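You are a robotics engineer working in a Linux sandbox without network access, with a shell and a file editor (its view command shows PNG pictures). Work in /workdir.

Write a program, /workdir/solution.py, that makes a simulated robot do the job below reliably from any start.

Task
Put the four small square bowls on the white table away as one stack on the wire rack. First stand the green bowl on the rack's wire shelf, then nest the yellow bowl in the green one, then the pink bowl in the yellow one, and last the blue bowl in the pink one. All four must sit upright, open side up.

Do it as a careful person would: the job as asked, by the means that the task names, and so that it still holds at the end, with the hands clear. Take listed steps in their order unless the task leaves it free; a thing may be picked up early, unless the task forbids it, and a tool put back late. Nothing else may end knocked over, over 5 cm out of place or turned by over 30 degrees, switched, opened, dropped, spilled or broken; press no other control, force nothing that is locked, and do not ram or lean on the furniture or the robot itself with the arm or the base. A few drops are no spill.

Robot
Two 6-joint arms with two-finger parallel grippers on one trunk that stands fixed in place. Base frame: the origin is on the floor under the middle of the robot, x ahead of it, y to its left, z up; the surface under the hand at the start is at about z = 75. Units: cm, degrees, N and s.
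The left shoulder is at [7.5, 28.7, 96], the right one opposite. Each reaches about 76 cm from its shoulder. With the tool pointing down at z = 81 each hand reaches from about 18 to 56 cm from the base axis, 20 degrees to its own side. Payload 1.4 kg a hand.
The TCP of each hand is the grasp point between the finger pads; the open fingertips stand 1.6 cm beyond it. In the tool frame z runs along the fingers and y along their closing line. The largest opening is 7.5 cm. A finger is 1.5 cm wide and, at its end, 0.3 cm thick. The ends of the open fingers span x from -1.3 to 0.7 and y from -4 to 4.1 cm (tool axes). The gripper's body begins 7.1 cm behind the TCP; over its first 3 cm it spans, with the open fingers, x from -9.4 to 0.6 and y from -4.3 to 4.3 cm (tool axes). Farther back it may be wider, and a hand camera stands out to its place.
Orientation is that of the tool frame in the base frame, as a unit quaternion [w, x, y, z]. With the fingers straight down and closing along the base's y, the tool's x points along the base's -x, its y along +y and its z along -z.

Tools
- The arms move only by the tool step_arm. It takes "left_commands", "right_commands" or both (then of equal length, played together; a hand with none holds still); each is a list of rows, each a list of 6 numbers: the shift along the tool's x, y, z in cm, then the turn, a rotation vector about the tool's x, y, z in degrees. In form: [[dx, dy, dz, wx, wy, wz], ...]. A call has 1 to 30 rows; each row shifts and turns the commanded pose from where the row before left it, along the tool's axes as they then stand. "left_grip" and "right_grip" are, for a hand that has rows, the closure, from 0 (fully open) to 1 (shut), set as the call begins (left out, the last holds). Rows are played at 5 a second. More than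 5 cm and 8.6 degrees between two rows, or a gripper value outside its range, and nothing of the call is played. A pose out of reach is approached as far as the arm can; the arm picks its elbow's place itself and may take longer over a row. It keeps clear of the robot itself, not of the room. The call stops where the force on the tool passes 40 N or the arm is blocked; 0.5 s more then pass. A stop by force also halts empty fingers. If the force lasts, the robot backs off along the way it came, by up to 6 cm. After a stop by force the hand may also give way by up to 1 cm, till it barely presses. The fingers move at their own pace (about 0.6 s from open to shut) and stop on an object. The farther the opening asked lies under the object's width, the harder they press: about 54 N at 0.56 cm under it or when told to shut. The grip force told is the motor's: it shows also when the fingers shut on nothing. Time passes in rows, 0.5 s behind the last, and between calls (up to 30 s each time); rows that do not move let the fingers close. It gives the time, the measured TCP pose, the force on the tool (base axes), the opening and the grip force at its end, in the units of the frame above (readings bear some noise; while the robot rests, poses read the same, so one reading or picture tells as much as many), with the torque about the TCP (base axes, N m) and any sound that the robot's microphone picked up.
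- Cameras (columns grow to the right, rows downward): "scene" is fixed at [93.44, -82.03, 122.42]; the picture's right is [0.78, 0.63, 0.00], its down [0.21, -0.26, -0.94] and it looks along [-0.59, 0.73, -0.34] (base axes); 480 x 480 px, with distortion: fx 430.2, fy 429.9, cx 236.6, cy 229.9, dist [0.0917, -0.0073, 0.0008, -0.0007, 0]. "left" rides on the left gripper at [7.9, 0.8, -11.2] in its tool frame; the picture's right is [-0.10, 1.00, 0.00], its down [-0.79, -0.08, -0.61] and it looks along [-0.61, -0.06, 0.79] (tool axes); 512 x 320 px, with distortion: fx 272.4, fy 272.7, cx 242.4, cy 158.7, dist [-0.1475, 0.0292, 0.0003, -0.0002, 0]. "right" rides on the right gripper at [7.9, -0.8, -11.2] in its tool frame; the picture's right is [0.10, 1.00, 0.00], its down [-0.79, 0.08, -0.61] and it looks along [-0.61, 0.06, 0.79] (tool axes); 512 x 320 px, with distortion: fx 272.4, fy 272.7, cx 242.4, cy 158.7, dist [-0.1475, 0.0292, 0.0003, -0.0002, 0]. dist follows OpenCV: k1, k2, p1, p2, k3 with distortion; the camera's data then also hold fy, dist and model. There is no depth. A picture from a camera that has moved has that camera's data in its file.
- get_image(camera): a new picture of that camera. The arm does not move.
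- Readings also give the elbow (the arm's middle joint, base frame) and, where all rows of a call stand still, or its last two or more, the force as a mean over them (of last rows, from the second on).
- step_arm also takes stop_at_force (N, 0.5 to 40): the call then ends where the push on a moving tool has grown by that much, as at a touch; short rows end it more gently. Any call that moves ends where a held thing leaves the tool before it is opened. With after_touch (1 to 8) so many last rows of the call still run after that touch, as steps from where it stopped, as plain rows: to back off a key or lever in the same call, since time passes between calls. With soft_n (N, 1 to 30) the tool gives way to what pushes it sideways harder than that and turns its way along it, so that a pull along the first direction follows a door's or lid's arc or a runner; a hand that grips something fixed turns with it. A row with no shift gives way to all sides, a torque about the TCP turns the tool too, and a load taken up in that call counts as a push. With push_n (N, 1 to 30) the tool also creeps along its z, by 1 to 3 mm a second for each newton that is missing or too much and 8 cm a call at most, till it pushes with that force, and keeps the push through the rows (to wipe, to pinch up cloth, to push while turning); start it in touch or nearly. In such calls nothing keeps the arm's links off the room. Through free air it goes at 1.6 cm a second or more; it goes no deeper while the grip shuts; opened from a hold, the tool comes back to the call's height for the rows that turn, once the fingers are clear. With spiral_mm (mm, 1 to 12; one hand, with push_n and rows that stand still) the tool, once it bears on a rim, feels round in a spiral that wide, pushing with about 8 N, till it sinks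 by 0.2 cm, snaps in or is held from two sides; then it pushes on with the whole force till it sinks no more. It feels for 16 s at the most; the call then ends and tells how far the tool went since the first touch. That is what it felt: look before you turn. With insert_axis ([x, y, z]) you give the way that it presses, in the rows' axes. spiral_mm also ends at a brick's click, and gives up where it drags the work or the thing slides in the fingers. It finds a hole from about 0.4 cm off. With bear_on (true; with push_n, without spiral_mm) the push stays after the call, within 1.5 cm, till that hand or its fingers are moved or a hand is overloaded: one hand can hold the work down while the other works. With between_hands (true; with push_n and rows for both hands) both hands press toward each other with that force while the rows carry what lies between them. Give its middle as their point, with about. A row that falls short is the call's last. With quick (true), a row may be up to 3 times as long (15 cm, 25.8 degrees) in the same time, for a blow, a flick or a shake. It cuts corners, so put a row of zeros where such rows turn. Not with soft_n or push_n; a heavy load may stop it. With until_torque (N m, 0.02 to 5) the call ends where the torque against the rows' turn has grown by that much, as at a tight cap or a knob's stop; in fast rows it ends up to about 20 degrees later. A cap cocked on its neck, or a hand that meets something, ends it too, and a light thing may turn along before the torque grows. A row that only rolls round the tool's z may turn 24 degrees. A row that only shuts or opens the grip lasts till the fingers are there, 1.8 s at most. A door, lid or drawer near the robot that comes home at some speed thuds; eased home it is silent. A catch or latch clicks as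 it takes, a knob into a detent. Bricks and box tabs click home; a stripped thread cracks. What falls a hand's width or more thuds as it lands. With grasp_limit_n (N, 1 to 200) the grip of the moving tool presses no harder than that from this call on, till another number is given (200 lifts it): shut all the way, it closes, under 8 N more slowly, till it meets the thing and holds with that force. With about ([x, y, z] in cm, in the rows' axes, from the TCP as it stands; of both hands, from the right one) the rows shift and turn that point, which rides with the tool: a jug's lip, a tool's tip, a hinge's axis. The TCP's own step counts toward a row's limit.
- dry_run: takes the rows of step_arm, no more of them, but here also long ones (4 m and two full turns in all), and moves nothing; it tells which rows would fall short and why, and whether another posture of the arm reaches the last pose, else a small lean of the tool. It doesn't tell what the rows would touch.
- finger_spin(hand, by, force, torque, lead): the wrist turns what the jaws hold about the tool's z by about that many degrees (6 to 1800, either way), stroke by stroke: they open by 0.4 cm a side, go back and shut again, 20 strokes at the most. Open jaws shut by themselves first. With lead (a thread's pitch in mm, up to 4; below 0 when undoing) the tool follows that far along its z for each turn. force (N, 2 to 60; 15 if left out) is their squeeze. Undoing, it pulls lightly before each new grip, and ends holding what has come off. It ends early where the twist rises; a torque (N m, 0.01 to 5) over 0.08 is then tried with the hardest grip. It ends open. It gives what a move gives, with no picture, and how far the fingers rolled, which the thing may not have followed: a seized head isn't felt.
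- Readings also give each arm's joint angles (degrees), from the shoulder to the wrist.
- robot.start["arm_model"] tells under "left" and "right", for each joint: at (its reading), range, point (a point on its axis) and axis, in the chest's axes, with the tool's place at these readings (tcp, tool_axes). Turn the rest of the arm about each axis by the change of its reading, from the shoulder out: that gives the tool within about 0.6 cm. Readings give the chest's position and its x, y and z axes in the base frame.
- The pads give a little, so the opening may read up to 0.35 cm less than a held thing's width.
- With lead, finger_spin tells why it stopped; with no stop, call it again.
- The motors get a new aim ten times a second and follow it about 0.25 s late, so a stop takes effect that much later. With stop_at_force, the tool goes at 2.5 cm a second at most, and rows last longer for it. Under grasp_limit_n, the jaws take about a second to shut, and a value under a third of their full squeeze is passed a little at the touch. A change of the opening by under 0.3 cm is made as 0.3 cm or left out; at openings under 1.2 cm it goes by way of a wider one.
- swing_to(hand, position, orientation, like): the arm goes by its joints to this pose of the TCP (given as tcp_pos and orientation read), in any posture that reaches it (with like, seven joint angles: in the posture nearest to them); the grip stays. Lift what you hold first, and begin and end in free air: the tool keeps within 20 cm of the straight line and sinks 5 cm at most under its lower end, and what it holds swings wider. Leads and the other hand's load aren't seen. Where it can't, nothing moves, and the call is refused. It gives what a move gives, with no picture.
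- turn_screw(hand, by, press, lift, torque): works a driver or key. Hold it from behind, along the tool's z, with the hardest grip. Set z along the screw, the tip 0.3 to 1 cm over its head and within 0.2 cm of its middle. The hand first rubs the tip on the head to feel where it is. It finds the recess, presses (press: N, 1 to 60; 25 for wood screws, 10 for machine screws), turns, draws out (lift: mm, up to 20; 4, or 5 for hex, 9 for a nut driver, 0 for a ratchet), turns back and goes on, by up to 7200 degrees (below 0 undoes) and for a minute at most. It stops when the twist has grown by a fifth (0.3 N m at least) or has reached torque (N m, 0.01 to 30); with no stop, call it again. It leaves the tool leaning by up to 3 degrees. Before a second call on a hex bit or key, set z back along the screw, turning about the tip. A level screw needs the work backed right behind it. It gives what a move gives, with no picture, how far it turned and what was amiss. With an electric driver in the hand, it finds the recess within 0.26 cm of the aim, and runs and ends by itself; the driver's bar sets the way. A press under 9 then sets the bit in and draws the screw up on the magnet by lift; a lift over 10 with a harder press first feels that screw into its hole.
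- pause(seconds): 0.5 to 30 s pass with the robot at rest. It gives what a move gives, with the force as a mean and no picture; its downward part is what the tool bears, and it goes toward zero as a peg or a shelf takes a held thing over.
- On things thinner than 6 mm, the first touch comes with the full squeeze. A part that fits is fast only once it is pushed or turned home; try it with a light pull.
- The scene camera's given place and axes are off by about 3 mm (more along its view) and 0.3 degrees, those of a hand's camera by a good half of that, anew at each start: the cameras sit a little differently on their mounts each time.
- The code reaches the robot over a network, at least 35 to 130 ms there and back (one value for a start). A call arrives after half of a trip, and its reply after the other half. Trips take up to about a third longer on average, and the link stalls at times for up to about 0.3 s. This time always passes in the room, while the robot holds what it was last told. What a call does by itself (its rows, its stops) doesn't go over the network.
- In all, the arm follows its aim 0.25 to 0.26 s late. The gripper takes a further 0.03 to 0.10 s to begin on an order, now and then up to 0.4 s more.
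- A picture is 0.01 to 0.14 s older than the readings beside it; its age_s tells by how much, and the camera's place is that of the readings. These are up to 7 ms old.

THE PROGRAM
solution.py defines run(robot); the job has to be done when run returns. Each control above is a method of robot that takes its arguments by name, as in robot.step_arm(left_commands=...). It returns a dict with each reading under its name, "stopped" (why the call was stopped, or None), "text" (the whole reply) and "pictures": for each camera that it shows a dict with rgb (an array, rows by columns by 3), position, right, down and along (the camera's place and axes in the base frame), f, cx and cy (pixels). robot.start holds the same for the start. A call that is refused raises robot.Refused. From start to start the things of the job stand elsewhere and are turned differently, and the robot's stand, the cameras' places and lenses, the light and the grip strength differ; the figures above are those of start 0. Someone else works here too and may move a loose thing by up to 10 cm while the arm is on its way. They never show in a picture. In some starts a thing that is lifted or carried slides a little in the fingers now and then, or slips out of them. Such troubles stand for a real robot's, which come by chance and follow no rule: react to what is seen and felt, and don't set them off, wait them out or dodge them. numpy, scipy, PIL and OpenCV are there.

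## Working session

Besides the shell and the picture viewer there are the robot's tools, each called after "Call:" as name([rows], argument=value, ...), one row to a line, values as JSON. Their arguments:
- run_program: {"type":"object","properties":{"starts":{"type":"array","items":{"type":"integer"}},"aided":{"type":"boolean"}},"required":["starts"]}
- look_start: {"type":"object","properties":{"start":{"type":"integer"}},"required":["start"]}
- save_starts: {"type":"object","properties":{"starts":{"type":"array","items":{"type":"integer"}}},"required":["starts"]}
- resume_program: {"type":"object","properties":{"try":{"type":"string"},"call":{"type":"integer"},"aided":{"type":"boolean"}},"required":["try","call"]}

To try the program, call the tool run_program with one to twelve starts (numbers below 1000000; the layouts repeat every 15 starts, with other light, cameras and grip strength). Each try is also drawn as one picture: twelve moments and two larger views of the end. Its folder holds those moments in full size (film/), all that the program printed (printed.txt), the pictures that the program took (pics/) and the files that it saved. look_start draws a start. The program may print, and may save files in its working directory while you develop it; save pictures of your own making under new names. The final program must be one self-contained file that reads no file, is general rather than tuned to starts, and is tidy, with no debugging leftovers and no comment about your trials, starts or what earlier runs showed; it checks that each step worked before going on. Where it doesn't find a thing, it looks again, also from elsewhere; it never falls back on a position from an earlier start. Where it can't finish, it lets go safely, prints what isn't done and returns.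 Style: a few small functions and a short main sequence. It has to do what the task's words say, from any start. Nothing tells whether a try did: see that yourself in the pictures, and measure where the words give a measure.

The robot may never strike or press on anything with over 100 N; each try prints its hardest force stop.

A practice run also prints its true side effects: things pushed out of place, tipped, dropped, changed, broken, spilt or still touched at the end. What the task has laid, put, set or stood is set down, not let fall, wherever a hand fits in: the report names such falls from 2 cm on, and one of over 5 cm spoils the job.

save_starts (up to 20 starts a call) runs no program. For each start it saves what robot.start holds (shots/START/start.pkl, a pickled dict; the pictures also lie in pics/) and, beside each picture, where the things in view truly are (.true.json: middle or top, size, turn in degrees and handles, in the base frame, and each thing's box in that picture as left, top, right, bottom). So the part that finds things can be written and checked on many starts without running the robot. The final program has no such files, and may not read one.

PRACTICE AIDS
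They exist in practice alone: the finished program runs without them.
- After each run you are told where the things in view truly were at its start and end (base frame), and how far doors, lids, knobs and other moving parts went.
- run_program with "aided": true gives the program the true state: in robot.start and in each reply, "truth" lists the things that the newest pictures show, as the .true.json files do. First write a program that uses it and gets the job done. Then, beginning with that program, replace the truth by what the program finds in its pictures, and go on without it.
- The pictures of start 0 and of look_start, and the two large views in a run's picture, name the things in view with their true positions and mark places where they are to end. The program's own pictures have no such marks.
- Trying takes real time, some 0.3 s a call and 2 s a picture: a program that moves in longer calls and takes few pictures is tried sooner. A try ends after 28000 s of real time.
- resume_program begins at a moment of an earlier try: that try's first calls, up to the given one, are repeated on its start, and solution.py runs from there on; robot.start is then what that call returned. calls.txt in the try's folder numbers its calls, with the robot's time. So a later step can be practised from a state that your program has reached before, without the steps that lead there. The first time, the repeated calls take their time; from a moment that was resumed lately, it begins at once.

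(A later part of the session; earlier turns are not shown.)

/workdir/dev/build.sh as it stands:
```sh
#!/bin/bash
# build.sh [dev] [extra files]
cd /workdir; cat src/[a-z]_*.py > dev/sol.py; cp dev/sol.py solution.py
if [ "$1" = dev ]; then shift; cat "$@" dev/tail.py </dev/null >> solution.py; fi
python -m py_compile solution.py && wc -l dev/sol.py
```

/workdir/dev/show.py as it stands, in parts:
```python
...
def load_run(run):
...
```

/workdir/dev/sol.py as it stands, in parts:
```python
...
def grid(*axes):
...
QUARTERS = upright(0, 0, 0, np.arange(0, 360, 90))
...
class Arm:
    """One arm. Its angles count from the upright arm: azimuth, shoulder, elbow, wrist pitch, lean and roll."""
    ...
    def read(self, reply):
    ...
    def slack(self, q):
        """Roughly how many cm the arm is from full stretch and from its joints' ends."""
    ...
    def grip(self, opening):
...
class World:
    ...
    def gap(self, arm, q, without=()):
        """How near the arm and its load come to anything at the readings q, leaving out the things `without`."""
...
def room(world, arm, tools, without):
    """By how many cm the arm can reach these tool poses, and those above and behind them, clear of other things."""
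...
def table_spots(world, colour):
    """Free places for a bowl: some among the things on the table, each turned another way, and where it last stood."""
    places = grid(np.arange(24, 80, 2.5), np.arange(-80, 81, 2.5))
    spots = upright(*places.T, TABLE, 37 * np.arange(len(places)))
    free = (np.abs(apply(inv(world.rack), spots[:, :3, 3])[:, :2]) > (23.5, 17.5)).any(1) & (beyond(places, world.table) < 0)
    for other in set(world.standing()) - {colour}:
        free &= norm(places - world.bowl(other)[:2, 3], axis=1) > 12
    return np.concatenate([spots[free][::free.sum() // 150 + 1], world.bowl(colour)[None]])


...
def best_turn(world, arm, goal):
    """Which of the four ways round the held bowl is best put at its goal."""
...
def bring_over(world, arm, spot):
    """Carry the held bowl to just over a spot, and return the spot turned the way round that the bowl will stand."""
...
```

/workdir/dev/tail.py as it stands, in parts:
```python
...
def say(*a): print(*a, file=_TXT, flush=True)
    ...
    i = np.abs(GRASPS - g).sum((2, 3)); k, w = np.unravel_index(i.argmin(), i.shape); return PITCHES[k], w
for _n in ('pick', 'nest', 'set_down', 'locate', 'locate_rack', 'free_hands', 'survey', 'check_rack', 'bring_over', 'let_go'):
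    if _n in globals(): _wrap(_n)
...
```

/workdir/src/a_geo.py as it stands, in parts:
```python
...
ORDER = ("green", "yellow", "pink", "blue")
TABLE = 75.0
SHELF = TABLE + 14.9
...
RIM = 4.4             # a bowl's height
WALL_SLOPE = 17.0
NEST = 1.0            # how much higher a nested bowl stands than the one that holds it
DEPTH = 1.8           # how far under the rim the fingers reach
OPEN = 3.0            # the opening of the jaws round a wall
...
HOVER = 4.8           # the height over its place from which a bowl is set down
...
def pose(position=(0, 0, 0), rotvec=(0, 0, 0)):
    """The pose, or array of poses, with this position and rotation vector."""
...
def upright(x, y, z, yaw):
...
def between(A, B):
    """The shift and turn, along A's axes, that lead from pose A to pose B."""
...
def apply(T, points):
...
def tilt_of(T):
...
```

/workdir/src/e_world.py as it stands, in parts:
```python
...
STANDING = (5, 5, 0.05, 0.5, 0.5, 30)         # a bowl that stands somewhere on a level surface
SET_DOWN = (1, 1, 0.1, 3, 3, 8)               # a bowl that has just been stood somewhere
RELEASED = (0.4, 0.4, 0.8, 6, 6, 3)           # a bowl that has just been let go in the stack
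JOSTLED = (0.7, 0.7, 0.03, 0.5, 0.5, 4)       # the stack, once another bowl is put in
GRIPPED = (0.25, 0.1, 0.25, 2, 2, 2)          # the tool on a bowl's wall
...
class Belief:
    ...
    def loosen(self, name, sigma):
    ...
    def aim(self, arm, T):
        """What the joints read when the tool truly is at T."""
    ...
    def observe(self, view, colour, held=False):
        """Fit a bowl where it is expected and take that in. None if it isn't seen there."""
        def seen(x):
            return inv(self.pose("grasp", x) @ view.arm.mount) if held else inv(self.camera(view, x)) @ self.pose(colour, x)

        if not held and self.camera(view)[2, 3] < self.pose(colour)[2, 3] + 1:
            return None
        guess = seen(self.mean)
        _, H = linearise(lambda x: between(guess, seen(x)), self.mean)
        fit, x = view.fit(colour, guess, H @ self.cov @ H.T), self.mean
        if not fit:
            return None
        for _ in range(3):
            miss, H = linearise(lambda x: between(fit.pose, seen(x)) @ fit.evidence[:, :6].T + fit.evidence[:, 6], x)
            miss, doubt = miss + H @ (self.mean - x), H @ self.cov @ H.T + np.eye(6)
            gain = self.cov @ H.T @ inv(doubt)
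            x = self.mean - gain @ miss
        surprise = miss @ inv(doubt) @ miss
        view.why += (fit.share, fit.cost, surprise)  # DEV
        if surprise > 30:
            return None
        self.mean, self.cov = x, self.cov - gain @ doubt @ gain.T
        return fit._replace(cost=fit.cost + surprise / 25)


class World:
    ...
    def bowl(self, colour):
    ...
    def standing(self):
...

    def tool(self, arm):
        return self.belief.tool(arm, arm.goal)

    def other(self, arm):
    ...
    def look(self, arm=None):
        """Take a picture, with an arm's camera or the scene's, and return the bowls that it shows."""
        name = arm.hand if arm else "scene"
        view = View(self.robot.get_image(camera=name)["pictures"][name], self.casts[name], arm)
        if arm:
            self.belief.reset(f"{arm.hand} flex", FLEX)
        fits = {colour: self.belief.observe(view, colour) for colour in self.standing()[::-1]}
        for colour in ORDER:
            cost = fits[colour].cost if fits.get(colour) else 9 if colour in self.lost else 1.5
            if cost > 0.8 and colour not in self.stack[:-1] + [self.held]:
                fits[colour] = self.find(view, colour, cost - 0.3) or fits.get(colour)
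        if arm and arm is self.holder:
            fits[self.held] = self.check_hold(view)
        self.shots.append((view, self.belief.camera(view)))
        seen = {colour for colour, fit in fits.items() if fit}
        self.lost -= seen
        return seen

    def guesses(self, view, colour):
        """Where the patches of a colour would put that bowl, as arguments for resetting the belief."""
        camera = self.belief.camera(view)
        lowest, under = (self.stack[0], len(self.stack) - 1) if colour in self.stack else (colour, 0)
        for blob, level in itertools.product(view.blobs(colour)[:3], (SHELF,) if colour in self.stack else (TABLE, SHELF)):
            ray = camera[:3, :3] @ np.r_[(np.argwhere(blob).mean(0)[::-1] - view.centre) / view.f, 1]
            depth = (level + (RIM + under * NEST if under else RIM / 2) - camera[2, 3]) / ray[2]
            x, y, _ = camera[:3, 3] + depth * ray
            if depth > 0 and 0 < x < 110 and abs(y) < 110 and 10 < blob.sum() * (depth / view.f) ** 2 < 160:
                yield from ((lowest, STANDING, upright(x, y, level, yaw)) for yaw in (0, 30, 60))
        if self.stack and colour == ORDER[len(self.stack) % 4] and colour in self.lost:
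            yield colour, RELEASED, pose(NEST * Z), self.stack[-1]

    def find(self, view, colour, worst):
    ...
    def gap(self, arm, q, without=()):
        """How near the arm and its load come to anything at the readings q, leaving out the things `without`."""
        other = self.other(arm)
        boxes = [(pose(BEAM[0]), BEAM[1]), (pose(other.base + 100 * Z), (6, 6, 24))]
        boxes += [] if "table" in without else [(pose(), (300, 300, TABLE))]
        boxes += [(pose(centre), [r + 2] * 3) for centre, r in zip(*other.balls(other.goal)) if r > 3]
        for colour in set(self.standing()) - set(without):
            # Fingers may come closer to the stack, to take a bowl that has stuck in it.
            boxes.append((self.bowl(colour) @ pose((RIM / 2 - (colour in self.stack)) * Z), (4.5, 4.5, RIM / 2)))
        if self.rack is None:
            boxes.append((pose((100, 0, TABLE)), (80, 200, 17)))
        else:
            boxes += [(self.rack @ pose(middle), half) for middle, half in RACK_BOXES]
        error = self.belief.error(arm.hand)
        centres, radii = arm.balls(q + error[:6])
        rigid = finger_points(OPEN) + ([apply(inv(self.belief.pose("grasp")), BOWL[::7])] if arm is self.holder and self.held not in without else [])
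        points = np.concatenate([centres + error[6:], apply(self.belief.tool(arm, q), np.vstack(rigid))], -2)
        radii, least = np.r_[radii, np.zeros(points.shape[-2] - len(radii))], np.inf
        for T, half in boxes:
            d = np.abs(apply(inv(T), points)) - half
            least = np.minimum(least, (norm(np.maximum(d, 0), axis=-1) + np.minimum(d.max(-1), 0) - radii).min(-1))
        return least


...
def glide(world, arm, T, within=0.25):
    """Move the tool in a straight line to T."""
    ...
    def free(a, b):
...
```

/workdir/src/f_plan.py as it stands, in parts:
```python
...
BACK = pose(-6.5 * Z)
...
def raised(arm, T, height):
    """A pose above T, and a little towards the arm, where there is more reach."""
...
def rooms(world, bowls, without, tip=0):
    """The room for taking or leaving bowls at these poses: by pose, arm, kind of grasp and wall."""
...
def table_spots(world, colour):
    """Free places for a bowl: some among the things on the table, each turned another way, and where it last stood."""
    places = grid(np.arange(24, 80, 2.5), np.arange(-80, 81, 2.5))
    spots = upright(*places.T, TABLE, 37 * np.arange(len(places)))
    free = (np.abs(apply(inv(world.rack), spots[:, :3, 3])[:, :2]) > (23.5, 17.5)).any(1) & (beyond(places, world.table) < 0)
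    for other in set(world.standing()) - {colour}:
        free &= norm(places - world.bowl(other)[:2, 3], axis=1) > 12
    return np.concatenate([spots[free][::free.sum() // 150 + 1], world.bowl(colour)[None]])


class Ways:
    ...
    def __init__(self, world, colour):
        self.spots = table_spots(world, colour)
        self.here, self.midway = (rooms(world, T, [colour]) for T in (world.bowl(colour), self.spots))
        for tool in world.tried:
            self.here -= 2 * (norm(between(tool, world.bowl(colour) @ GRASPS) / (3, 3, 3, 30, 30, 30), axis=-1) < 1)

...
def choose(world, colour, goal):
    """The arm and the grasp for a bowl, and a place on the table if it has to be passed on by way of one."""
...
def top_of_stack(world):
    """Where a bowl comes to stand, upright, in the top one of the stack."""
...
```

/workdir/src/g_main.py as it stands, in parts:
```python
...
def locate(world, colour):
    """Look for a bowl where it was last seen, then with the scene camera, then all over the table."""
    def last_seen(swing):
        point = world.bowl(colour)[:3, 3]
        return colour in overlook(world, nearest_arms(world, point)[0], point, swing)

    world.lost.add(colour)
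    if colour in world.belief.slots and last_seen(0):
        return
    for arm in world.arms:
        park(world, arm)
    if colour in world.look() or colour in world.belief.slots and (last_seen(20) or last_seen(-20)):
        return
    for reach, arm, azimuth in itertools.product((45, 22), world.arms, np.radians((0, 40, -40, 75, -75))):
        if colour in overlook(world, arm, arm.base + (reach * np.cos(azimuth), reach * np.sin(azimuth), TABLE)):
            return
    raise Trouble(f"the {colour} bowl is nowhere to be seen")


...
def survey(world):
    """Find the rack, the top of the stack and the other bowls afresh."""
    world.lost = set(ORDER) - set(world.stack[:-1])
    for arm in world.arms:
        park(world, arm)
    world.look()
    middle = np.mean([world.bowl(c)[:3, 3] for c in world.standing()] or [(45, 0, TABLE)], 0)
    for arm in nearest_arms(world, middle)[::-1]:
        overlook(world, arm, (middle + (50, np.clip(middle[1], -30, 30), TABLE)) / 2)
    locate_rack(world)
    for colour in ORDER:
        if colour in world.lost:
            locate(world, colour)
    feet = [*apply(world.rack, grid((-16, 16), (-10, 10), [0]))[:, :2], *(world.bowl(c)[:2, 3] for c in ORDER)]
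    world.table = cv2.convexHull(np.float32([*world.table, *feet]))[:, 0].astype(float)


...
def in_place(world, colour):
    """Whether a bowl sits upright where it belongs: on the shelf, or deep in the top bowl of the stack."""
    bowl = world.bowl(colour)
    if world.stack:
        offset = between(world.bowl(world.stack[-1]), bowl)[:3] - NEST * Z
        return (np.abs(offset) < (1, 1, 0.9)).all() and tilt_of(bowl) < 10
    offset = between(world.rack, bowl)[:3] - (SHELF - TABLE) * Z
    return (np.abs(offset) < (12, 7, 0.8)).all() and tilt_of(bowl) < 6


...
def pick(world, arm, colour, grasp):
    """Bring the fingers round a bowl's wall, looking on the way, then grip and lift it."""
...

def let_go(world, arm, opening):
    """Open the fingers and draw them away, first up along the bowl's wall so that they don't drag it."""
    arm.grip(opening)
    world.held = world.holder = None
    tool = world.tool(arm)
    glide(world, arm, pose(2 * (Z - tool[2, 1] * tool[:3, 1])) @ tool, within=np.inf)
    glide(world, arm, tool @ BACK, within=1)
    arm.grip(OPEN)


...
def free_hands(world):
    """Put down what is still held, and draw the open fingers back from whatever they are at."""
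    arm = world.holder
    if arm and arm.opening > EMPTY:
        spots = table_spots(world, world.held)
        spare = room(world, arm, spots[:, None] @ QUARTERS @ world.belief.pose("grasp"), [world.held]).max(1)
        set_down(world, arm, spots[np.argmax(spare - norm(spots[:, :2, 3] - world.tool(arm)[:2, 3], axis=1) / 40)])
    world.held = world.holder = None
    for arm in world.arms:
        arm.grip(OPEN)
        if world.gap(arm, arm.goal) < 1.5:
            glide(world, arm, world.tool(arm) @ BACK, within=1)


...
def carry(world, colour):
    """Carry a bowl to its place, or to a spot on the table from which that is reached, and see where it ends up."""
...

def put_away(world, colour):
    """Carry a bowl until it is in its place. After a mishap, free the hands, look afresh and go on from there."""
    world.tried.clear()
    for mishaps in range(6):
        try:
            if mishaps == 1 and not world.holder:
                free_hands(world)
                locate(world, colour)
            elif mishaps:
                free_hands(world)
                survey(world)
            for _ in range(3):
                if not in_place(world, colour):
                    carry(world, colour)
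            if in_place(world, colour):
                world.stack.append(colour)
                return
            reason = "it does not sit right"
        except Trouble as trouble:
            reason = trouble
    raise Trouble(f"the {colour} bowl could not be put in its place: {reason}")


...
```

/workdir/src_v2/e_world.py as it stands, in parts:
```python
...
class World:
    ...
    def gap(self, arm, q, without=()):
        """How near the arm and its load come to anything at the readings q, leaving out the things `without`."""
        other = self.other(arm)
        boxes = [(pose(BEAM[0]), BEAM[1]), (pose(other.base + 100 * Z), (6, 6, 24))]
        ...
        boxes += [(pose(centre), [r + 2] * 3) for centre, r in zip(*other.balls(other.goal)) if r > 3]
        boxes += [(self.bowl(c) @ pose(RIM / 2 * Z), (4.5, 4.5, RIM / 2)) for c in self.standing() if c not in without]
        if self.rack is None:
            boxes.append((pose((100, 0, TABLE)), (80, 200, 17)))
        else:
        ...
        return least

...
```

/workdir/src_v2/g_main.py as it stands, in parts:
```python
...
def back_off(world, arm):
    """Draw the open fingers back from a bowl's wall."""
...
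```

```bash
cd /workdir && python - <<'EOF'
def sub(path, old, new):
    s = open(path).read(); assert s.count(old) == 1, (path, old, s.count(old)); open(path, 'w').write(s.replace(old, new))
E,F,G='src/e_world.py','src/f_plan.py','src/g_main.py'
sub('src/a_geo.py', 'NEST = 1.0            #', 'NEST = 0.97           #')
sub(E, '''        for colour in set(self.standing()) - set(without):
            # Fingers may come closer to the stack, to take a bowl that has stuck in it.
            boxes.append((self.bowl(colour) @ pose((RIM / 2 - (colour in self.stack)) * Z), (4.5, 4.5, RIM / 2)))
''', '''        boxes += [(self.bowl(c) @ pose(RIM / 2 * Z), (4.5, 4.5, RIM / 2)) for c in self.standing() if c not in without]
''')
sub(E, '''SET_DOWN = (1, 1, 0.1, 3, 3, 8) ''', '''PUSHED = (1.5, 1.5, 0.05, 0.5, 0.5, 20)       # a bowl that something may have happened to
SET_DOWN = (1, 1, 0.1, 3, 3, 8) ''')
sub(E, '''JOSTLED = ''', '''STUCK = (0.6, 0.6, 1, 6, 6, 20)               # a bowl that lies in the stack anyhow
JOSTLED = ''')
sub(E, '''    def tool(self, arm):
        return self.belief.tool(arm, arm.goal)
''', '''    def in_stack(self, colour):
        return bool(self.stack) and self.bowl(colour)[2, 3] > SHELF + NEST / 2

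    def doubt(self, colour):
        """Count a bowl as lost until it is seen again, and allow for its having been pushed."""
        self.lost.add(colour)
        if colour in self.belief.slots:
            self.belief.loosen(self.stack[0] if colour in self.stack else colour, PUSHED)

    def tool(self, arm):
        return self.belief.tool(arm, arm.goal)
''')
sub(E, '''        self.lost -= seen
''', '''        self.lost -= seen | {self.belief.anchors[colour][1] for colour in seen}
''')
sub(E, '''        if self.stack and colour == ORDER[len(self.stack) % 4] and colour in self.lost:
            yield colour, RELEASED, pose(NEST * Z), self.stack[-1]
''', '''        if self.stack and colour == ORDER[len(self.stack) % 4] and colour in self.lost:
            yield from ((colour, STUCK, upright(0, 0, 1.5, yaw), self.stack[-1]) for yaw in (0, 30, 60))
''')
sub(F, '''        self.here, self.midway = (rooms(world, T, [colour]) for T in (world.bowl(colour), self.spots))
''', '''        self.here = rooms(world, world.bowl(colour), ORDER if world.in_stack(colour) else [colour])
        self.midway = rooms(world, self.spots, [colour])
''')
sub(F, '''    return np.concatenate([spots[free][::free.sum() // 150 + 1], world.bowl(colour)[None]])
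''', '''    last = world.bowl(colour)
    return np.array([*spots[free][::free.sum() // 150 + 1], *[last] * (not free.any() or last[2, 3] < TABLE + 1)])
''')
sub(G, '''    world.lost.add(colour)
    if colour in world.belief.slots and last_seen(0):''', '''    world.doubt(colour)
    if colour in world.belief.slots and last_seen(0):''')
sub(G, '''    world.lost = set(ORDER) - set(world.stack[:-1])
    for arm''', '''    for colour in set(ORDER) - set(world.stack[:-1]):
        world.doubt(colour)
    for arm''')
sub(G, '''    for colour in ORDER:
        if colour in world.lost:''', '''    for colour in reversed(ORDER):
        if colour in world.lost:''')
sub(G, '''        offset = between(world.bowl(world.stack[-1]), bowl)[:3] - NEST * Z
        return (np.abs(offset) < (1, 1, 0.9)).all() and tilt_of(bowl) < 10
''', '''        high = apply(bowl, (RIM * Z)[None])[0, 2] - (SHELF + len(world.stack) * NEST + RIM)
        return abs(high) < 0.48 and tilt_of(bowl) < 8 and norm((bowl - world.bowl(world.stack[-1]))[:2, 3]) < 1.5
''')
sub(G, '''def let_go(world, arm, opening):
    """Open the fingers and draw them away, first up along the bowl's wall so that they don't drag it."""
    arm.grip(opening)
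    world.held = world.holder = None
    tool = world.tool(arm)
    glide(world, arm, pose(2 * (Z - tool[2, 1] * tool[:3, 1])) @ tool, within=np.inf)
    glide(world, arm, tool @ BACK, within=1)
    arm.grip(OPEN)
''', '''def back_off(world, arm, tool):
    """Draw the open fingers back from a pose, or up from it if the arm cannot go back."""
    reachable = arm.slack(world.belief.aim(arm, tool @ BACK)) > 0.1
    glide(world, arm, tool @ BACK if reachable else raised(arm, tool, HOVER - 1), within=1)


def let_go(world, arm, opening):
    """Open the fingers and draw them away, upwards at first so that they don't drag the bowl."""
    arm.grip(opening)
    world.held = world.holder = None
    tool = world.tool(arm)
    glide(world, arm, raised(arm, tool, 2), within=np.inf)
    back_off(world, arm, tool)
    arm.grip(OPEN)
''')
sub(G, '''            glide(world, arm, world.tool(arm) @ BACK, within=1)
''', '''            back_off(world, arm, world.tool(arm))
''')
sub(G, '''def put_away(world, colour):''', '''def take_out(world, colour):
    """Have a second look at a bowl that seems to have stuck in the stack. If it has, stand it on the table again."""
    locate(world, colour)
    if not in_place(world, colour):
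        arm, grasp, _ = choose(world, colour, top_of_stack(world))
        pick(world, arm, colour, pose(0.6 * Z) @ grasp)
        free_hands(world)
        survey(world)


def put_away(world, colour):''')
sub(G, '''            for _ in range(3):
                if not in_place(world, colour):
                    carry(world, colour)
            if in_place(world, colour):
                world.stack.append(colour)
                return
''', '''            for _ in range(5):
                if in_place(world, colour):
                    world.stack.append(colour)
                    return
                step = take_out if world.in_stack(colour) else carry
                step(world, colour)
''')
sub('dev/tail.py', "'bring_over', 'let_go')", "'bring_over', 'let_go', 'take_out')")
EOF
cat > dev/inject.py <<'EOF'


# ================================================================ development: injected faults
import random as _random
_F = {'done': set()}
def _plan(world):
    if 'rng' not in _F:
        _F['rng'] = _random.Random(int(world.robot.start['pictures']['scene']['rgb'].sum()))
        kinds = [None, 'askew', 'off']; _F['rng'].shuffle(kinds)
        _F['plan'] = dict(zip(ORDER[1:], kinds)); print(_F['plan'])
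    return _F['plan'].get(world.held) if world.held not in _F['done'] else None
_release_pose = release_pose
def release_pose(world, arm, goal, nesting=False):
    kind = _plan(world) if nesting else None
    if not kind: return _release_pose(world, arm, goal, nesting)
    for sign in (1, -1):
        try: return _release_pose(world, arm, goal @ (upright(0, 0, 0.7, sign * 28) if kind == 'askew' else upright(sign * 1.8, sign * 1.2, 1.0, 10)), nesting)
        except Trouble: pass
    return _release_pose(world, arm, goal, nesting)
_nest = nest
def nest(world, arm):
    held = world.held; say('INJECT', _plan(world), held)
    try: _nest(world, arm)
    finally: _F['done'].add(held)
EOF
dev/build.sh dev dev/inject.py
```

```text
1130 dev/sol.py
```

Call:
run_program(starts=[53,54,57,59], aided=true)

```text
start 53: the program ran to its end; ended at 36 s after 12 calls; force stops 0; side effects: none; picture: runs/015_start53/film.png
truly, at the start (base frame, cm): square bowl middle [71.5, -43.8, 77.2], turned -96.0 degrees; wire rack top [68.1, -8.9, 89.9], turned -90.0 degrees; square bowl middle [28.0, -7.3, 77.2], turned 75.0 degrees; square bowl middle [43.4, 3.0, 77.2], turned 73.0 degrees; yellow bowl top [28.0, -7.3, 75.4], turned 75.0 degrees; square bowl middle [44.9, -21.7, 77.2], turned 167.0 degrees; pink bowl top [43.4, 3.0, 75.4], turned 73.0 degrees; wire rack middle [68.3, -9.3, 83.5], turned -90.0 degrees
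truly, at the end (base frame, cm): square bowl middle [71.5, -43.8, 77.2], turned -96.0 degrees; wire rack top [68.1, -8.9, 89.9], turned -90.0 degrees; square bowl middle [28.0, -7.3, 77.2], turned 75.0 degrees; square bowl middle [43.4, 3.0, 77.2], turned 73.0 degrees; yellow bowl top [28.0, -7.3, 75.4], turned 75.0 degrees; square bowl middle [44.9, -21.7, 77.2], turned 167.0 degrees; pink bowl top [43.4, 3.0, 75.4], turned 73.0 degrees; wire rack middle [68.3, -9.3, 83.5], turned -90.0 degrees
orld, colour)
                 ~~~~~~~~~~~^^^^^^^^^^^^^^^
  File "solution.py", line 776, in table_spots
    return np.array([*spots[free][::free.sum() // 150 + 1], *[last] * (not free.any() or last[2, 3] < TABLE + 1)])
                                                             ~~~~~~~^~~~~~~~~~~~~~~~~~~~~~~~~~~~~~~~~~~~~~~~~~~~
TypeError: can't multiply sequence by non-int of type 'numpy.bool'

looks 4 cpu 18 t 35.5 [] 0

start 54: the program ran to its end; ended at 41 s after 16 calls; force stops 0; side effects: none; picture: runs/015_start54/film.png
truly, at the start (base frame, cm): square bowl middle [20.4, -73.6, 77.2], turned -78.0 degrees; wire rack top [44.6, -51.7, 89.9], turned -135.0 degrees; square bowl middle [20.1, -22.6, 77.2], turned -63.0 degrees; green bowl top [20.4, -73.6, 75.4], turned -78.0 degrees; square bowl middle [40.7, -25.5, 77.2], turned 112.0 degrees; square bowl middle [17.3, -47.2, 77.2], turned -17.0 degrees; pink bowl top [40.7, -25.5, 75.4], turned 112.0 degrees; wire rack middle [44.5, -52.1, 83.5], turned -135.0 degrees
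truly, at the end (base frame, cm): square bowl middle [20.4, -73.6, 77.2], turned -78.0 degrees; wire rack top [44.6, -51.7, 89.9], turned -135.0 degrees; square bowl middle [20.1, -22.6, 77.2], turned -63.0 degrees; green bowl top [20.4, -73.6, 75.4], turned -78.0 degrees; square bowl middle [40.7, -25.5, 77.2], turned 112.0 degrees; yellow bowl top [20.1, -22.6, 75.4], turned -63.0 degrees; square bowl middle [17.3, -47.2, 77.2], turned -17.0 degrees; pink bowl top [40.7, -25.5, 75.4], turned 112.0 degrees; wire rack middle [44.5, -52.1, 83.5], turned -135.0 degrees
orld, colour)
                 ~~~~~~~~~~~^^^^^^^^^^^^^^^
  File "solution.py", line 776, in table_spots
    return np.array([*spots[free][::free.sum() // 150 + 1], *[last] * (not free.any() or last[2, 3] < TABLE + 1)])
                                                             ~~~~~~~^~~~~~~~~~~~~~~~~~~~~~~~~~~~~~~~~~~~~~~~~~~~
TypeError: can't multiply sequence by non-int of type 'numpy.bool'

looks 4 cpu 18 t 40.8 [] 0

start 57: the simulator could not run this start; take another

start 59: the program ran to its end; ended at 35 s after 12 calls; force stops 0; side effects: none; picture: runs/015_start59/film.png
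truly, at the start (base frame, cm): square bowl middle [56.8, -40.0, 77.2], turned -178.0 degrees; wire rack top [68.1, -9.1, 89.9], turned -90.0 degrees; square bowl middle [32.0, -4.0, 77.2], turned 47.0 degrees; green bowl top [56.8, -40.0, 75.4], turned -178.0 degrees; square bowl middle [50.5, 4.5, 77.2], turned -112.0 degrees; yellow bowl top [32.0, -4.0, 75.4], turned 47.0 degrees; square bowl middle [50.3, -16.4, 77.2], turned 76.0 degrees; pink bowl top [50.5, 4.5, 75.4], turned -112.0 degrees
truly, at the end (base frame, cm): square bowl middle [56.8, -40.0, 77.2], turned -178.0 degrees; wire rack top [68.1, -9.1, 89.9], turned -90.0 degrees; square bowl middle [32.0, -4.0, 77.2], turned 47.0 degrees; green bowl top [56.8, -40.0, 75.4], turned -178.0 degrees; square bowl middle [50.5, 4.5, 77.2], turned -112.0 degrees; yellow bowl top [32.0, -4.0, 75.4], turned 47.0 degrees; square bowl middle [50.3, -16.4, 77.2], turned 76.0 degrees; pink bowl top [50.5, 4.5, 75.4], turned -112.0 degrees; wire rack middle [68.3, -9.5, 83.5], turned -90.0 degrees
orld, colour)
                 ~~~~~~~~~~~^^^^^^^^^^^^^^^
  File "solution.py", line 776, in table_spots
    return np.array([*spots[free][::free.sum() // 150 + 1], *[last] * (not free.any() or last[2, 3] < TABLE + 1)])
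                                                             ~~~~~~~^~~~~~~~~~~~~~~~~~~~~~~~~~~~~~~~~~~~~~~~~~~~
TypeError: can't multiply sequence by non-int of type 'numpy.bool'

looks 4 cpu 18 t 34.7 [] 0
```

```bash
cd /workdir && python - <<'EOF'
def sub(path, old, new):
    s = open(path).read(); assert s.count(old) == 1, (path, old, s.count(old)); open(path, 'w').write(s.replace(old, new))
F='src/f_plan.py'
sub(F, '''    last = world.bowl(colour)
    return np.array([*spots[free][::free.sum() // 150 + 1], *[last] * (not free.any() or last[2, 3] < TABLE + 1)])
''', '''    return spots[free][::free.sum() // 150 + 1] if free.any() else world.bowl(colour)[None]
''')
sub(F, '''"""Free places for a bowl: some among the things on the table, each turned another way, and where it last stood."""''',
 '''"""Free places for a bowl among the things on the table, each turned another way; else where it last stood."""''')
EOF
dev/build.sh dev dev/inject.py; python -m pyflakes dev/sol.py 2>&1 | head
```

```text
1129 dev/sol.py
python3.13: No module named pyflakes
```

Call:
run_program(starts=[53,54,57,59], aided=true)

```text
start 53: the program ran to its end; ended at 143 s after 81 calls; force stops 0; side effects: pink bowl is still touched; picture: runs/016_start53/film.png
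truly, at the start (base frame, cm): square bowl middle [71.5, -43.8, 77.2], turned -96.0 degrees; wire rack top [68.1, -8.9, 89.9], turned -90.0 degrees; square bowl middle [28.0, -7.3, 77.2], turned 75.0 degrees; square bowl middle [43.4, 3.0, 77.2], turned 73.0 degrees; yellow bowl top [28.0, -7.3, 75.4], turned 75.0 degrees; square bowl middle [44.9, -21.7, 77.2], turned 167.0 degrees; pink bowl top [43.4, 3.0, 75.4], turned 73.0 degrees; wire rack middle [68.3, -9.3, 83.5], turned -90.0 degrees
truly, at the end (base frame, cm): square bowl middle [68.0, -9.3, 92.1], turned -19.0 degrees; wire rack top [68.1, -8.9, 89.9], turned -90.0 degrees; square bowl middle [68.0, -9.3, 93.1], turned -19.0 degrees; green bowl top [68.0, -9.3, 90.3], turned -19.0 degrees; square bowl middle [67.0, -9.6, 99.4], turned 94.0 degrees; yellow bowl top [68.0, -9.3, 91.3], turned -19.0 degrees; square bowl middle [44.9, -21.7, 77.2], turned 167.0 degrees; pink bowl top [66.9, -9.6, 97.6], turned 94.0 degrees; wire rack middle [68.3, -9.3, 83.5], turned -90.0 degrees
{'yellow': None, 'pink': 'askew', 'blue': 'off'}
Not put away: pink, blue, because the pink bowl could not be put in its place: the right arm finds no free way.
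The hands are not clear, because the right arm finds no free way.
looks 27 cpu 29 t 142.7 ['bring_over: the right arm finds no free way', 'set_down: the right arm finds no free way', 'free_hands: the right arm finds no free way', 'take_out: the right arm finds no free way'] 22

start 54: the program ran to its end; ended at 267 s after 141 calls; force stops 0; side effects: none; picture: runs/016_start54/film.png
truly, at the start (base frame, cm): square bowl middle [20.4, -73.6, 77.2], turned -78.0 degrees; wire rack top [44.6, -51.7, 89.9], turned -135.0 degrees; square bowl middle [20.1, -22.6, 77.2], turned -63.0 degrees; green bowl top [20.4, -73.6, 75.4], turned -78.0 degrees; square bowl middle [40.7, -25.5, 77.2], turned 112.0 degrees; square bowl middle [17.3, -47.2, 77.2], turned -17.0 degrees; pink bowl top [40.7, -25.5, 75.4], turned 112.0 degrees; wire rack middle [44.5, -52.1, 83.5], turned -135.0 degrees
truly, at the end (base frame, cm): square bowl middle [40.3, -54.3, 92.1], turned -112.0 degrees; wire rack top [44.6, -51.7, 89.9], turned -135.0 degrees; square bowl middle [40.3, -54.3, 93.1], turned 68.0 degrees; square bowl middle [40.3, -54.3, 94.0], turned 158.0 degrees; square bowl middle [40.3, -54.3, 95.0], turned -112.0 degrees; wire rack middle [44.5, -52.1, 83.5], turned -135.0 degrees
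{'yellow': 'askew', 'pink': 'off', 'blue': None}
looks 44 cpu 44 t 267.5 [] 0

start 57: the program ran to its end; ended at 281 s after 148 calls; force stops 0; side effects: none; picture: runs/016_start57/film.png
truly, at the start (base frame, cm): square bowl middle [57.4, -11.2, 77.2], turned -39.0 degrees; wire rack top [68.1, 19.4, 89.9], turned -90.0 degrees; square bowl middle [30.7, 13.1, 77.2], turned 169.0 degrees; green bowl top [57.4, -11.2, 75.4], turned -39.0 degrees; square bowl middle [48.0, 24.7, 77.2], turned 19.0 degrees; yellow bowl top [30.7, 13.1, 75.4], turned 169.0 degrees; square bowl middle [50.0, 4.6, 77.2], turned 118.0 degrees; pink bowl top [48.0, 24.7, 75.4], turned 19.0 degrees; wire rack middle [68.3, 19.0, 83.5], turned -90.0 degrees
truly, at the end (base frame, cm): square bowl middle [70.9, 22.6, 92.1], turned -52.0 degrees; wire rack top [68.1, 19.4, 89.9], turned -90.0 degrees; square bowl middle [70.9, 22.6, 93.1], turned 38.0 degrees; green bowl top [70.9, 22.6, 90.3], turned -52.0 degrees; square bowl middle [70.9, 22.6, 94.0], turned 38.0 degrees; yellow bowl top [70.9, 22.6, 91.3], turned 38.0 degrees; square bowl middle [70.9, 22.6, 95.0], turned 128.0 degrees; pink bowl top [70.9, 22.6, 92.3], turned 38.0 degrees
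{'yellow': 'askew', 'pink': 'off', 'blue': None}
looks 44 cpu 47 t 280.5 [] 0

start 59: the program ran to its end; ended at 263 s after 145 calls; force stops 0; side effects: none; picture: runs/016_start59/film.png
truly, at the start (base frame, cm): square bowl middle [56.8, -40.0, 77.2], turned -178.0 degrees; wire rack top [68.1, -9.1, 89.9], turned -90.0 degrees; square bowl middle [32.0, -4.0, 77.2], turned 47.0 degrees; green bowl top [56.8, -40.0, 75.4], turned -178.0 degrees; square bowl middle [50.5, 4.5, 77.2], turned -112.0 degrees; yellow bowl top [32.0, -4.0, 75.4], turned 47.0 degrees; square bowl middle [50.3, -16.4, 77.2], turned 76.0 degrees; pink bowl top [50.5, 4.5, 75.4], turned -112.0 degrees
truly, at the end (base frame, cm): square bowl middle [67.6, -7.3, 92.1], turned -106.0 degrees; square bowl middle [67.6, -7.3, 93.1], turned -16.0 degrees; square bowl middle [67.6, -7.3, 94.0], turned -106.0 degrees; square bowl middle [67.6, -7.3, 95.0], turned 74.0 degrees
{'yellow': None, 'pink': 'off', 'blue': 'askew'}
looks 44 cpu 48 t 262.9 [] 0
```

```bash
cd /workdir; for s in 54 57 59; do echo == $s; grep -E "INJECT|TROUBLE|<< in_place|take_out|>> survey|>> free" runs/016_start$s/log.txt | cut -c1-120 | tr '\n' ';' | cut -c1-1500; echo; done; grep -A70 "INJECT askew" runs/016_start53/log.txt | grep -vE "settle|obs" | cut -c1-220 | head -70
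```

```text
== 54
>> survey;<< in_place (np.False_, [-32.44, 1.59, 0.0], 0.2) cpu 0.0;<< in_place (np.True_, [0.15, 0.2, 14.87], 1.3) cpu 0.0;<< in_place (np.False_, [-35.05, 13.63, -15.66], 0.1) cpu 0.0;INJECT askew yellow;<< in_place (np.False_, [-0.18, 0.05, 1.65], 3.9) cpu 0.0;>> take_out yellow;<< in_place (np.False_, [-0.22, 0.15, 1.64], 3.0) cpu 0.0;>> free_hands;>> survey;<< in_place (np.False_, [-20.02, 8.25, -14.74], 0.3) cpu 0.0;INJECT None yellow;<< in_place (np.True_, [-0.07, -0.15, 1.16], 0.4) cpu 0.0;<< in_place (np.False_, [-16.99, 25.14, -16.16], 0.5) cpu 0.0;INJECT off pink;<< in_place (np.True_, [-0.18, 0.14, 1.01], 1.1) cpu 0.0;<< in_place (np.False_, [-23.76, -2.61, -17.51], 0.3) cpu 0.0;INJECT None blue;<< in_place (np.True_, [0.13, -0.2, 0.75], 1.9) cpu 0.0;>> free_hands;

== 57
>> survey;<< in_place (np.False_, [-30.65, 10.46, -0.01], 0.2) cpu 0.0;<< in_place (np.True_, [-0.07, 0.08, 14.92], 0.8) cpu 0.0;<< in_place (np.False_, [-35.45, 12.98, -15.43], 0.2) cpu 0.0;INJECT askew yellow;<< in_place (np.False_, [0.08, -0.1, 1.49], 1.4) cpu 0.0;>> take_out yellow;<< in_place (np.False_, [0.01, 0.03, 1.58], 1.2) cpu 0.0;>> free_hands;>> survey;<< in_place (np.False_, [-28.04, 8.79, -15.03], 0.4) cpu 0.0;INJECT None yellow;<< in_place (np.True_, [0.27, -0.11, 0.94], 1.8) cpu 0.0;<< in_place (np.False_, [-17.26, 15.6, -15.43], 0.1) cpu 0.0;INJECT off pink;<< in_place (np.True_, [-0.09, 0.12, 0.95], 2.0) cpu 0.0;<< in_place (np.False_, [-27.71, -4.47, -15.82], 0.5) cpu 0.0;INJECT None blue;<< in_place (np.True_, [0.06, -0.12, 1.05], 1.4) cpu 0.0;>> free_hands;

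== 59
>> survey;<< in_place (np.False_, [-30.71, 11.06, -0.01], 0.1) cpu 0.0;<< in_place (np.True_, [0.31, -0.03, 14.93], 0.8) cpu 0.0;<< in_place (np.False_, [-5.07, 36.89, -14.39], 0.1) cpu 0.0;INJECT None yellow;<< in_place (np.True_, [0.17, -0.32, 0.96], 2.4) cpu 0.0;<< in_place (np.False_, [7.4, 22.56, -15.14], 0.1) cpu 0.0;INJECT off pink;<< in_place (np.True_, [-0.18, 0.18, 1.0], 0.9) cpu 0.0;<< in_place (np.False_, [-13.8, 15.46, -16.48], 0.2) cpu 0.0;INJECT askew blue;<< in_place (np.False_, [-0.08, -0.23, 2.05], 8.3) cpu 0.0;>> take_out blue;<< in_place (np.False_, [-0.85, -0.07, 2.04], 8.2) cpu 0.0;>> free_hands;>> survey;<< in_place (np.False_, [-8.82, 16.54, -16.87], 0.6) cpu 0.0;INJECT None blue;<< in_place (np.True_, [0.27, 0.01, 0.95], 0.8) cpu 0.0;>> free_hands;

INJECT askew pink
   call 58 right 22 rows t 118.0 tcp [68.42, -14.06, 101.9] F [-6.1, -1.9, -2.4] w 0.25 56.7  
LOOK 20 call 59 right ['green', 'pink', 'yellow'] cpu 0.1 cal [ 0.48  0.06 -0.49  3.28  0.15  0.56  0.76 -0.29 -0.29] [ 0.07 -0.17  0.2   0.18 -0.17 -0.25]
       green (68.62 -8.97 89.97 yaw 71.9 tilt 0.4) err [0.01 0.52 0.07] yaw -1.1 truetilt 0 z [89.9, 94.3] 
       yellow (68.70 -8.98 90.91 yaw 73.1 tilt 1.8) err [0.03 0.5  0.01] yaw 0.1 truetilt 0 z [90.9, 95.3] 
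       pink (68.04 -9.50 96.77 yaw 100.6 tilt 1.3) err [-0.01  0.51  0.07] yaw 0.6 truetilt 1 z [96.6, 101.1] inhand [ 0.04 -0.18  0.01 -0.79  0.3   0.7 ]
       truth [([68.6, -9.5, 92.1], -17.0, 0), ([68.6, -9.5, 93.1], -17.0, 0), ([68.0, -10.0, 98.9], 100.0, 1)]
   call 60 right 4 rows t 119.7 tcp [68.45, -13.83, 99.18] F [-4.4, -1.3, -1.4] w 0.25 56.5  
   call 61 right 1 rows t 120.4 tcp [68.55, -13.7, 99.52] F [6.5, 0.7, 0.0] w 0.25 57.5  
   call 62 right 1 rows t 121.2 tcp [68.55, -13.74, 100.03] F [13.5, 2.2, 2.8] w 0.25 57.2  
LOOK 21 call 63 right ['green', 'pink', 'yellow'] cpu 0.1 cal [ 0.48  0.14 -0.52  3.26  0.16  0.54  0.74 -0.3  -0.27] [ 0.15 -0.08  0.19  0.12  0.1   0.02]
       green (68.57 -8.99 90.01 yaw 72.9 tilt 0.8) err [0.05 0.48 0.11] yaw -0.1 truetilt 0 z [89.9, 94.3] 
       yellow (68.60 -9.01 90.85 yaw 73.1 tilt 2.2) err [ 0.02  0.46 -0.05] yaw 0.1 truetilt 0 z [90.9, 95.3] 
       pink (68.13 -9.07 94.87 yaw 100.8 tilt 1.9) err [-0.13  0.4   0.17] yaw 0.8 truetilt 2 z [94.5, 99.3] inhand [ 0.03 -0.18  0.   -0.81  0.28  0.71]
       truth [([68.5, -9.5, 92.1], -17.0, 0), ([68.5, -9.5, 93.1], -17.0, 0), ([68.2, -9.5, 96.9], 100.0, 2)]
   call 64 right 3 rows t 122.5 tcp [68.87, -13.7, 99.24] F [2.8, 1.3, 2.0] w 0.25 56.3  
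   call 65 right 1 rows t 123.3 tcp [68.91, -13.8, 98.29] F [-13.5, -2.7, -3.1] w 0.25 57.2  
>> let_go right
   call 66 right 3 rows t 124.7 tcp [68.91, -13.78, 98.34] F [-4.0, -1.1, -0.8] w 1.55 0.1  
   call 67 right 4 rows t 126.0 tcp [68.33, -13.91, 99.66] F [-0.7, -0.4, -2.4] w 1.55 0.0  
   call 68 right 7 rows t 128.0 tcp [64.26, -15.96, 101.9] F [7.6, 1.7, 3.4] w 1.55 0.0  
   call 69 right 3 rows t 129.4 tcp [64.26, -16.01, 101.9] F [6.1, 1.9, 0.7] w 3.05 0.0  
LOOK 22 call 70 right ['green', 'pink'] cpu 0.1 cal [ 0.48  0.14 -0.51  3.26  0.17  0.54  0.74 -0.3  -0.27] [ 0.11 -0.03  0.09  0.07  0.05 -0.02]
       green (68.56 -9.25 90.03 yaw 76.4 tilt 0.9) err [0.04 0.22 0.13] yaw 2.4 truetilt 0 z [89.9, 94.3] 
       pink (68.69 -8.97 92.48 yaw 80.0 tilt 0.9) err [ 0.16  0.53 -0.02] yaw -16.0 truetilt 0 z [92.5, 96.9] 
       truth [([68.5, -9.5, 92.1], -16.0, 0), ([68.5, -9.5, 93.1], -16.0, 0), ([68.5, -9.5, 94.7], 96.0, 0)]
>> in_place pink
<< in_place (np.False_, [0.35, -0.07, 1.62], 0.9) cpu 0.0
>> take_out pink
>> locate pink
   call 71 right 7 rows t 131.5 tcp [52.52, -14.36, 107.92] F [10.7, 2.4, 4.9] w 3.05 0.0  
LOOK 23 call 72 right ['green', 'pink'] cpu 0.1 cal [ 0.49  0.13 -0.5   3.27  0.19  0.55  0.74 -0.3  -0.28] [-0.   -0.11  0.    0.12 -0.    0.02]
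       green (68.54 -9.12 90.03 yaw 74.7 tilt 0.9) err [0.02 0.36 0.13] yaw 0.7 truetilt 0 z [89.9, 94.3] 
       pink (68.74 -9.07 92.50 yaw 93.3 tilt 1.1) err [ 0.2   0.43 -0.01] yaw -2.7 truetilt 0 z [92.5, 96.9] 
       truth [([68.5, -9.5, 92.1], -16.0, 0), ([68.5, -9.5, 93.1], -16.0, 0), ([68.5, -9.5, 94.7], 96.0, 0)]
>> in_place pink
<< in_place (np.False_, [0.14, -0.19, 1.63], 1.1) cpu 0.0
>> choose pink
<< choose ('right', (array([-1., 50.]), np.int64(2)), False) cpu 1.2
>> pick right pink
   call 73 right 8 rows t 135.1 tcp [63.6, -14.74, 102.13] F [-5.7, -0.2, -0.5] w 3.05 0.1  
LOOK 24 call 74 right ['green', 'pink', 'yellow'] cpu 0.1 cal [ 0.49  0.13 -0.49  3.26  0.2   0.55  0.75 -0.3  -0.28] [ 0.16  0.03  0.1  -0.04 -0.09 -0.07]
       green (68.51 -9.19 90.05 yaw 74.4 tilt 1.1) err [-0.02  0.28  0.15] yaw 0.4 truetilt 0 z [89.9, 94.3] 
       yellow (68.55 -9.21 90.87 yaw 76.1 tilt 2.0) err [-0.02  0.25 -0.03] yaw 2.1 truetilt 0 z [90.9, 95.3] 
       pink (68.61 -9.13 92.51 yaw 94.9 tilt 0.3) err [0.1  0.38 0.01] yaw -1.1 truetilt 0 z [92.5, 96.9] 
       truth [([68.5, -9.5, 92.1], -16.0, 0), ([68.5, -9.5, 93.1], -16.0, 0), ([68.5, -9.5, 94.7], 96.0, 0)]
   call 75 right 9 rows t 137.6 tcp [68.77, -13.7, 98.62] F [-8.6, -1.8, -2.7] w 3.05 0.1  
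   call 76 right 1 rows t 138.4 tcp [68.78, -13.7, 98.64] F [1.2, 0.1, 1.2] w 3.05 0.0  
   call 77 right 1 rows t 139.2 tcp [68.69, -13.67, 98.23] F [-9.3, -0.8, -2.2] w 3.05 0.1  
```

View /workdir/runs/016_start53/film.png

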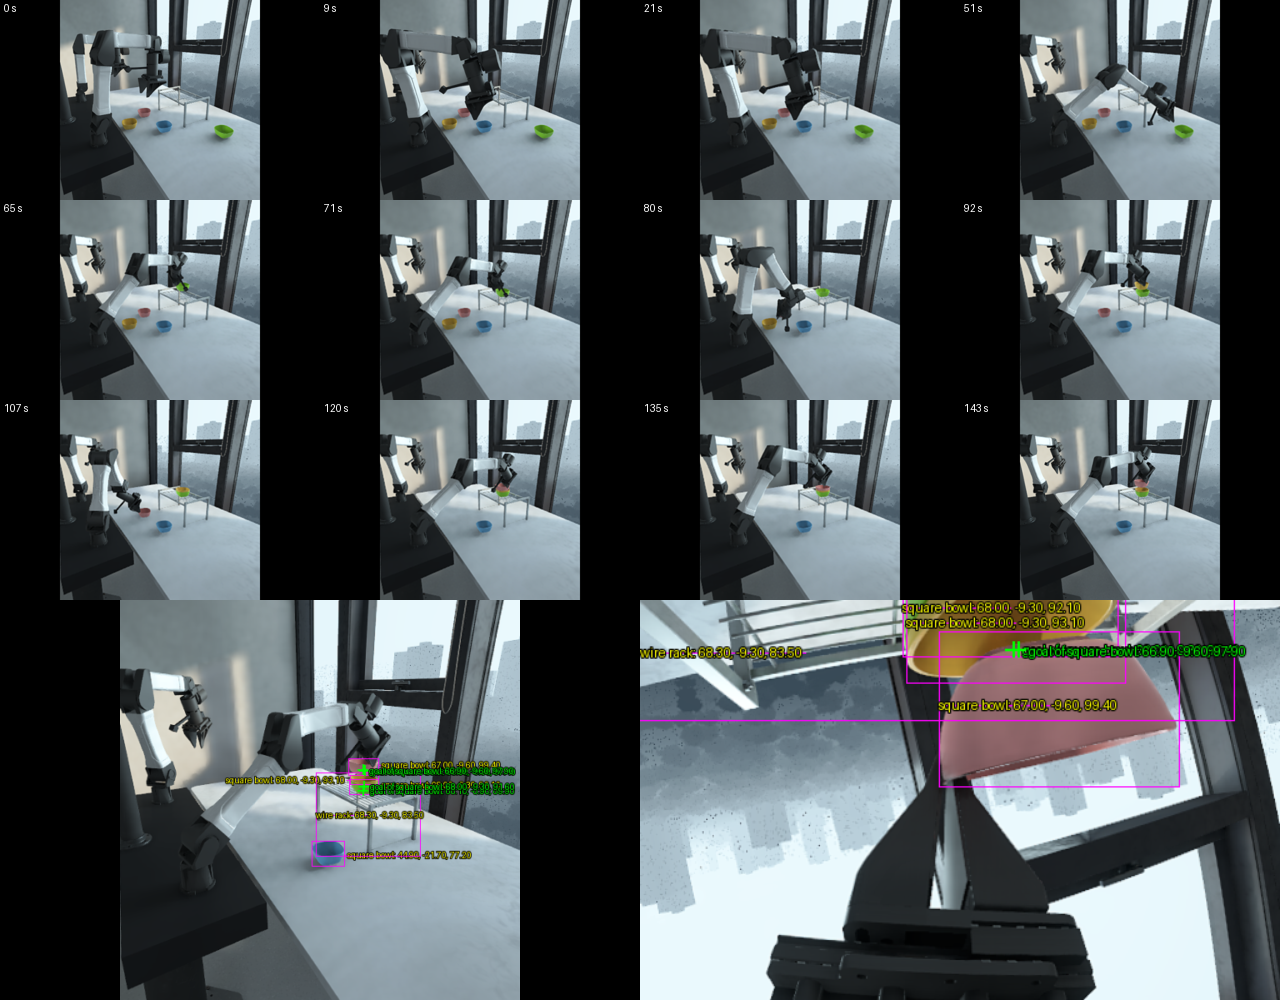

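```bash
cd /workdir && cat > dev/route.py <<'EOF'
import sys; sys.path.insert(0,'dev')
from show import *
import sol,time
np.set_printoptions(precision=1,suppress=True,linewidth=220)
w,log=load_run(sys.argv[1]); L=log[int(sys.argv[2])]
w.belief.__dict__=copy.deepcopy(L['after']); w.held=L['held']; w.stack=L['stack']; w.rack=L['rack']; arm=w.holder={a.hand:a for a in w.arms}[L['holder']]
for a in w.arms: a.goal=np.array([45*np.sign(a.base[1]),-12,92,80,0,0.])
arm.goal=arm.angles=L['angles']
P=log[4]['poses']; w.table=cv2.convexHull(np.float32([*apply(w.rack,grid((-16,16),(-10,10),[0]))[:,:2],*(P[c][:2,3] for c in ORDER)]))[:,0].astype(float)
Arm.follow=lambda *a,**k:None; Arm.settle=lambda *a,**k:None
spots=table_spots(w,w.held); spare=room(w,arm,spots[:,None]@QUARTERS@w.belief.pose('grasp'),[w.held]).max(1)
score=spare-norm(spots[:,:2,3]-w.tool(arm)[:2,3],axis=1)/40
print(len(spots),(spare>.3).sum(),'start gap',w.gap(arm,arm.goal),arm.goal)
for i in np.argsort(-score)[:25]:
    t=time.time()
    try: bring_over(w,arm,spots[i]); r='ok'
    except Trouble as e: r=e
    s=spots[i]@best_turn(w,arm,spots[i]); q=w.belief.aim(arm,raised(arm,release_pose(w,arm,s),HOVER))
    print(spots[i][:2,3],'%.1f %.1f'%(spare[i],score[i]),q,'gap %.1f'%w.gap(arm,q),r,'%.1fs'%(time.time()-t))
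EOF
python dev/route.py 016_start53 -1
```

```text
56 43 start gap 1.7636057101374716 [12.2 49.7 24.1 51.8 -5.  17.3]
[ 66.5 -32.5] 2.0 1.5 [-14.1  48.4  65.8  15.4 -27.5  -2.3] gap 4.8 the right arm finds no free way 0.3s
[ 69.  -32.5] 2.0 1.5 [-8.7 44.6 74.3  5.2 -3.9 17.8] gap 5.1 the right arm finds no free way 0.3s
[ 64.  -32.5] 2.0 1.5 [-16.6  59.9  40.9  44.8 -45.4 -28.7] gap 3.7 the right arm finds no free way 0.3s
[ 59.  -32.5] 2.0 1.5 [-13.4  29.4 100.6  -4.4 -15.6   8.6] gap 2.7 ok 0.4s
[49. -5.] 2.0 1.5 [ 42.   25.8 100.5  25.4  48.1  78.1] gap 5.1 ok 0.2s
[ 66.5 -35. ] 2.0 1.5 [-8.8 38.4 85.4  0.4  5.5 24.9] gap 5.1 ok 0.1s
[ 64. -35.] 2.0 1.5 [-15.6  40.   82.    4.7 -19.6   5.2] gap 5.1 ok 0.1s
[ 61.5 -35. ] 2.0 1.5 [-19.7  46.9  66.7  25.3 -40.2 -18.7] gap 5.1 ok 0.2s
[49.  -2.5] 2.0 1.5 [ 32.4  21.6 113.   -8.4  17.6  34.5] gap 5.1 ok 0.2s
[ 74. -35.] 2.0 1.5 [-11.1  57.6  49.6  17.2  -8.2  14.5] gap 5.1 ok 0.1s
[46.5 -5. ] 2.0 1.4 [ 36.2  16.  119.8  -5.   29.4  45.9] gap 5.1 ok 0.2s
[49.  0.] 2.0 1.4 [ 23.9  29.8  99.8  -3.2 -18.5   6.2] gap 5.1 ok 0.1s
[ 69.  -37.5] 2.0 1.4 [-17.3  52.6  58.3  16.9 -23.2   2. ] gap 5.1 ok 0.1s
[ 71.5 -37.5] 2.0 1.4 [-11.5  49.5  65.3   9.3   1.   21.5] gap 5.1 ok 0.1s
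[46.5 -2.5] 2.0 1.4 [ 25.3  21.1 114.4 -11.   -7.9  14.7] gap 5.1 ok 0.1s
[44.  -7.5] 2.0 1.4 [ 12.4  29.5  95.4  21.5 -45.9 -29.8] gap 4.4 ok 0.1s
[49.   2.5] 2.0 1.4 [43.9 28.4 99.4  8.7 37.5 56.1] gap 5.1 ok 0.1s
[44. -5.] 2.0 1.4 [ 27.9  13.2 126.  -15.    3.7  23.5] gap 5.1 ok 0.1s
[46.5  0. ] 2.0 1.4 [ 47.5  25.9 100.8  21.5  46.5  73.4] gap 5.1 ok 0.2s
[ 69. -40.] 2.0 1.4 [-11.7  43.7  75.7   5.4  10.4  28.7] gap 5.1 ok 0.1s
[44.  -2.5] 2.0 1.3 [50.9 26.1 98.4 40.6 51.9 95.6] gap 5.1 ok 0.1s
[41.5 -7.5] 2.0 1.3 [ 31.7   5.7 134.9 -14.7  16.2  33.4] gap 3.8 ok 0.1s
[46.5  2.5] 2.0 1.3 [ 37.6  23.3 110.6  -8.4  14.6  32. ] gap 5.1 ok 0.1s
[44.  0.] 2.0 1.3 [ 41.8  17.4 118.2  -6.1  26.9  43.2] gap 5.1 ok 0.2s
[41.5 -5. ] 2.0 1.3 [ 21.   15.  122.4 -10.1 -21.5   3.5] gap 5.1 ok 0.1s
```

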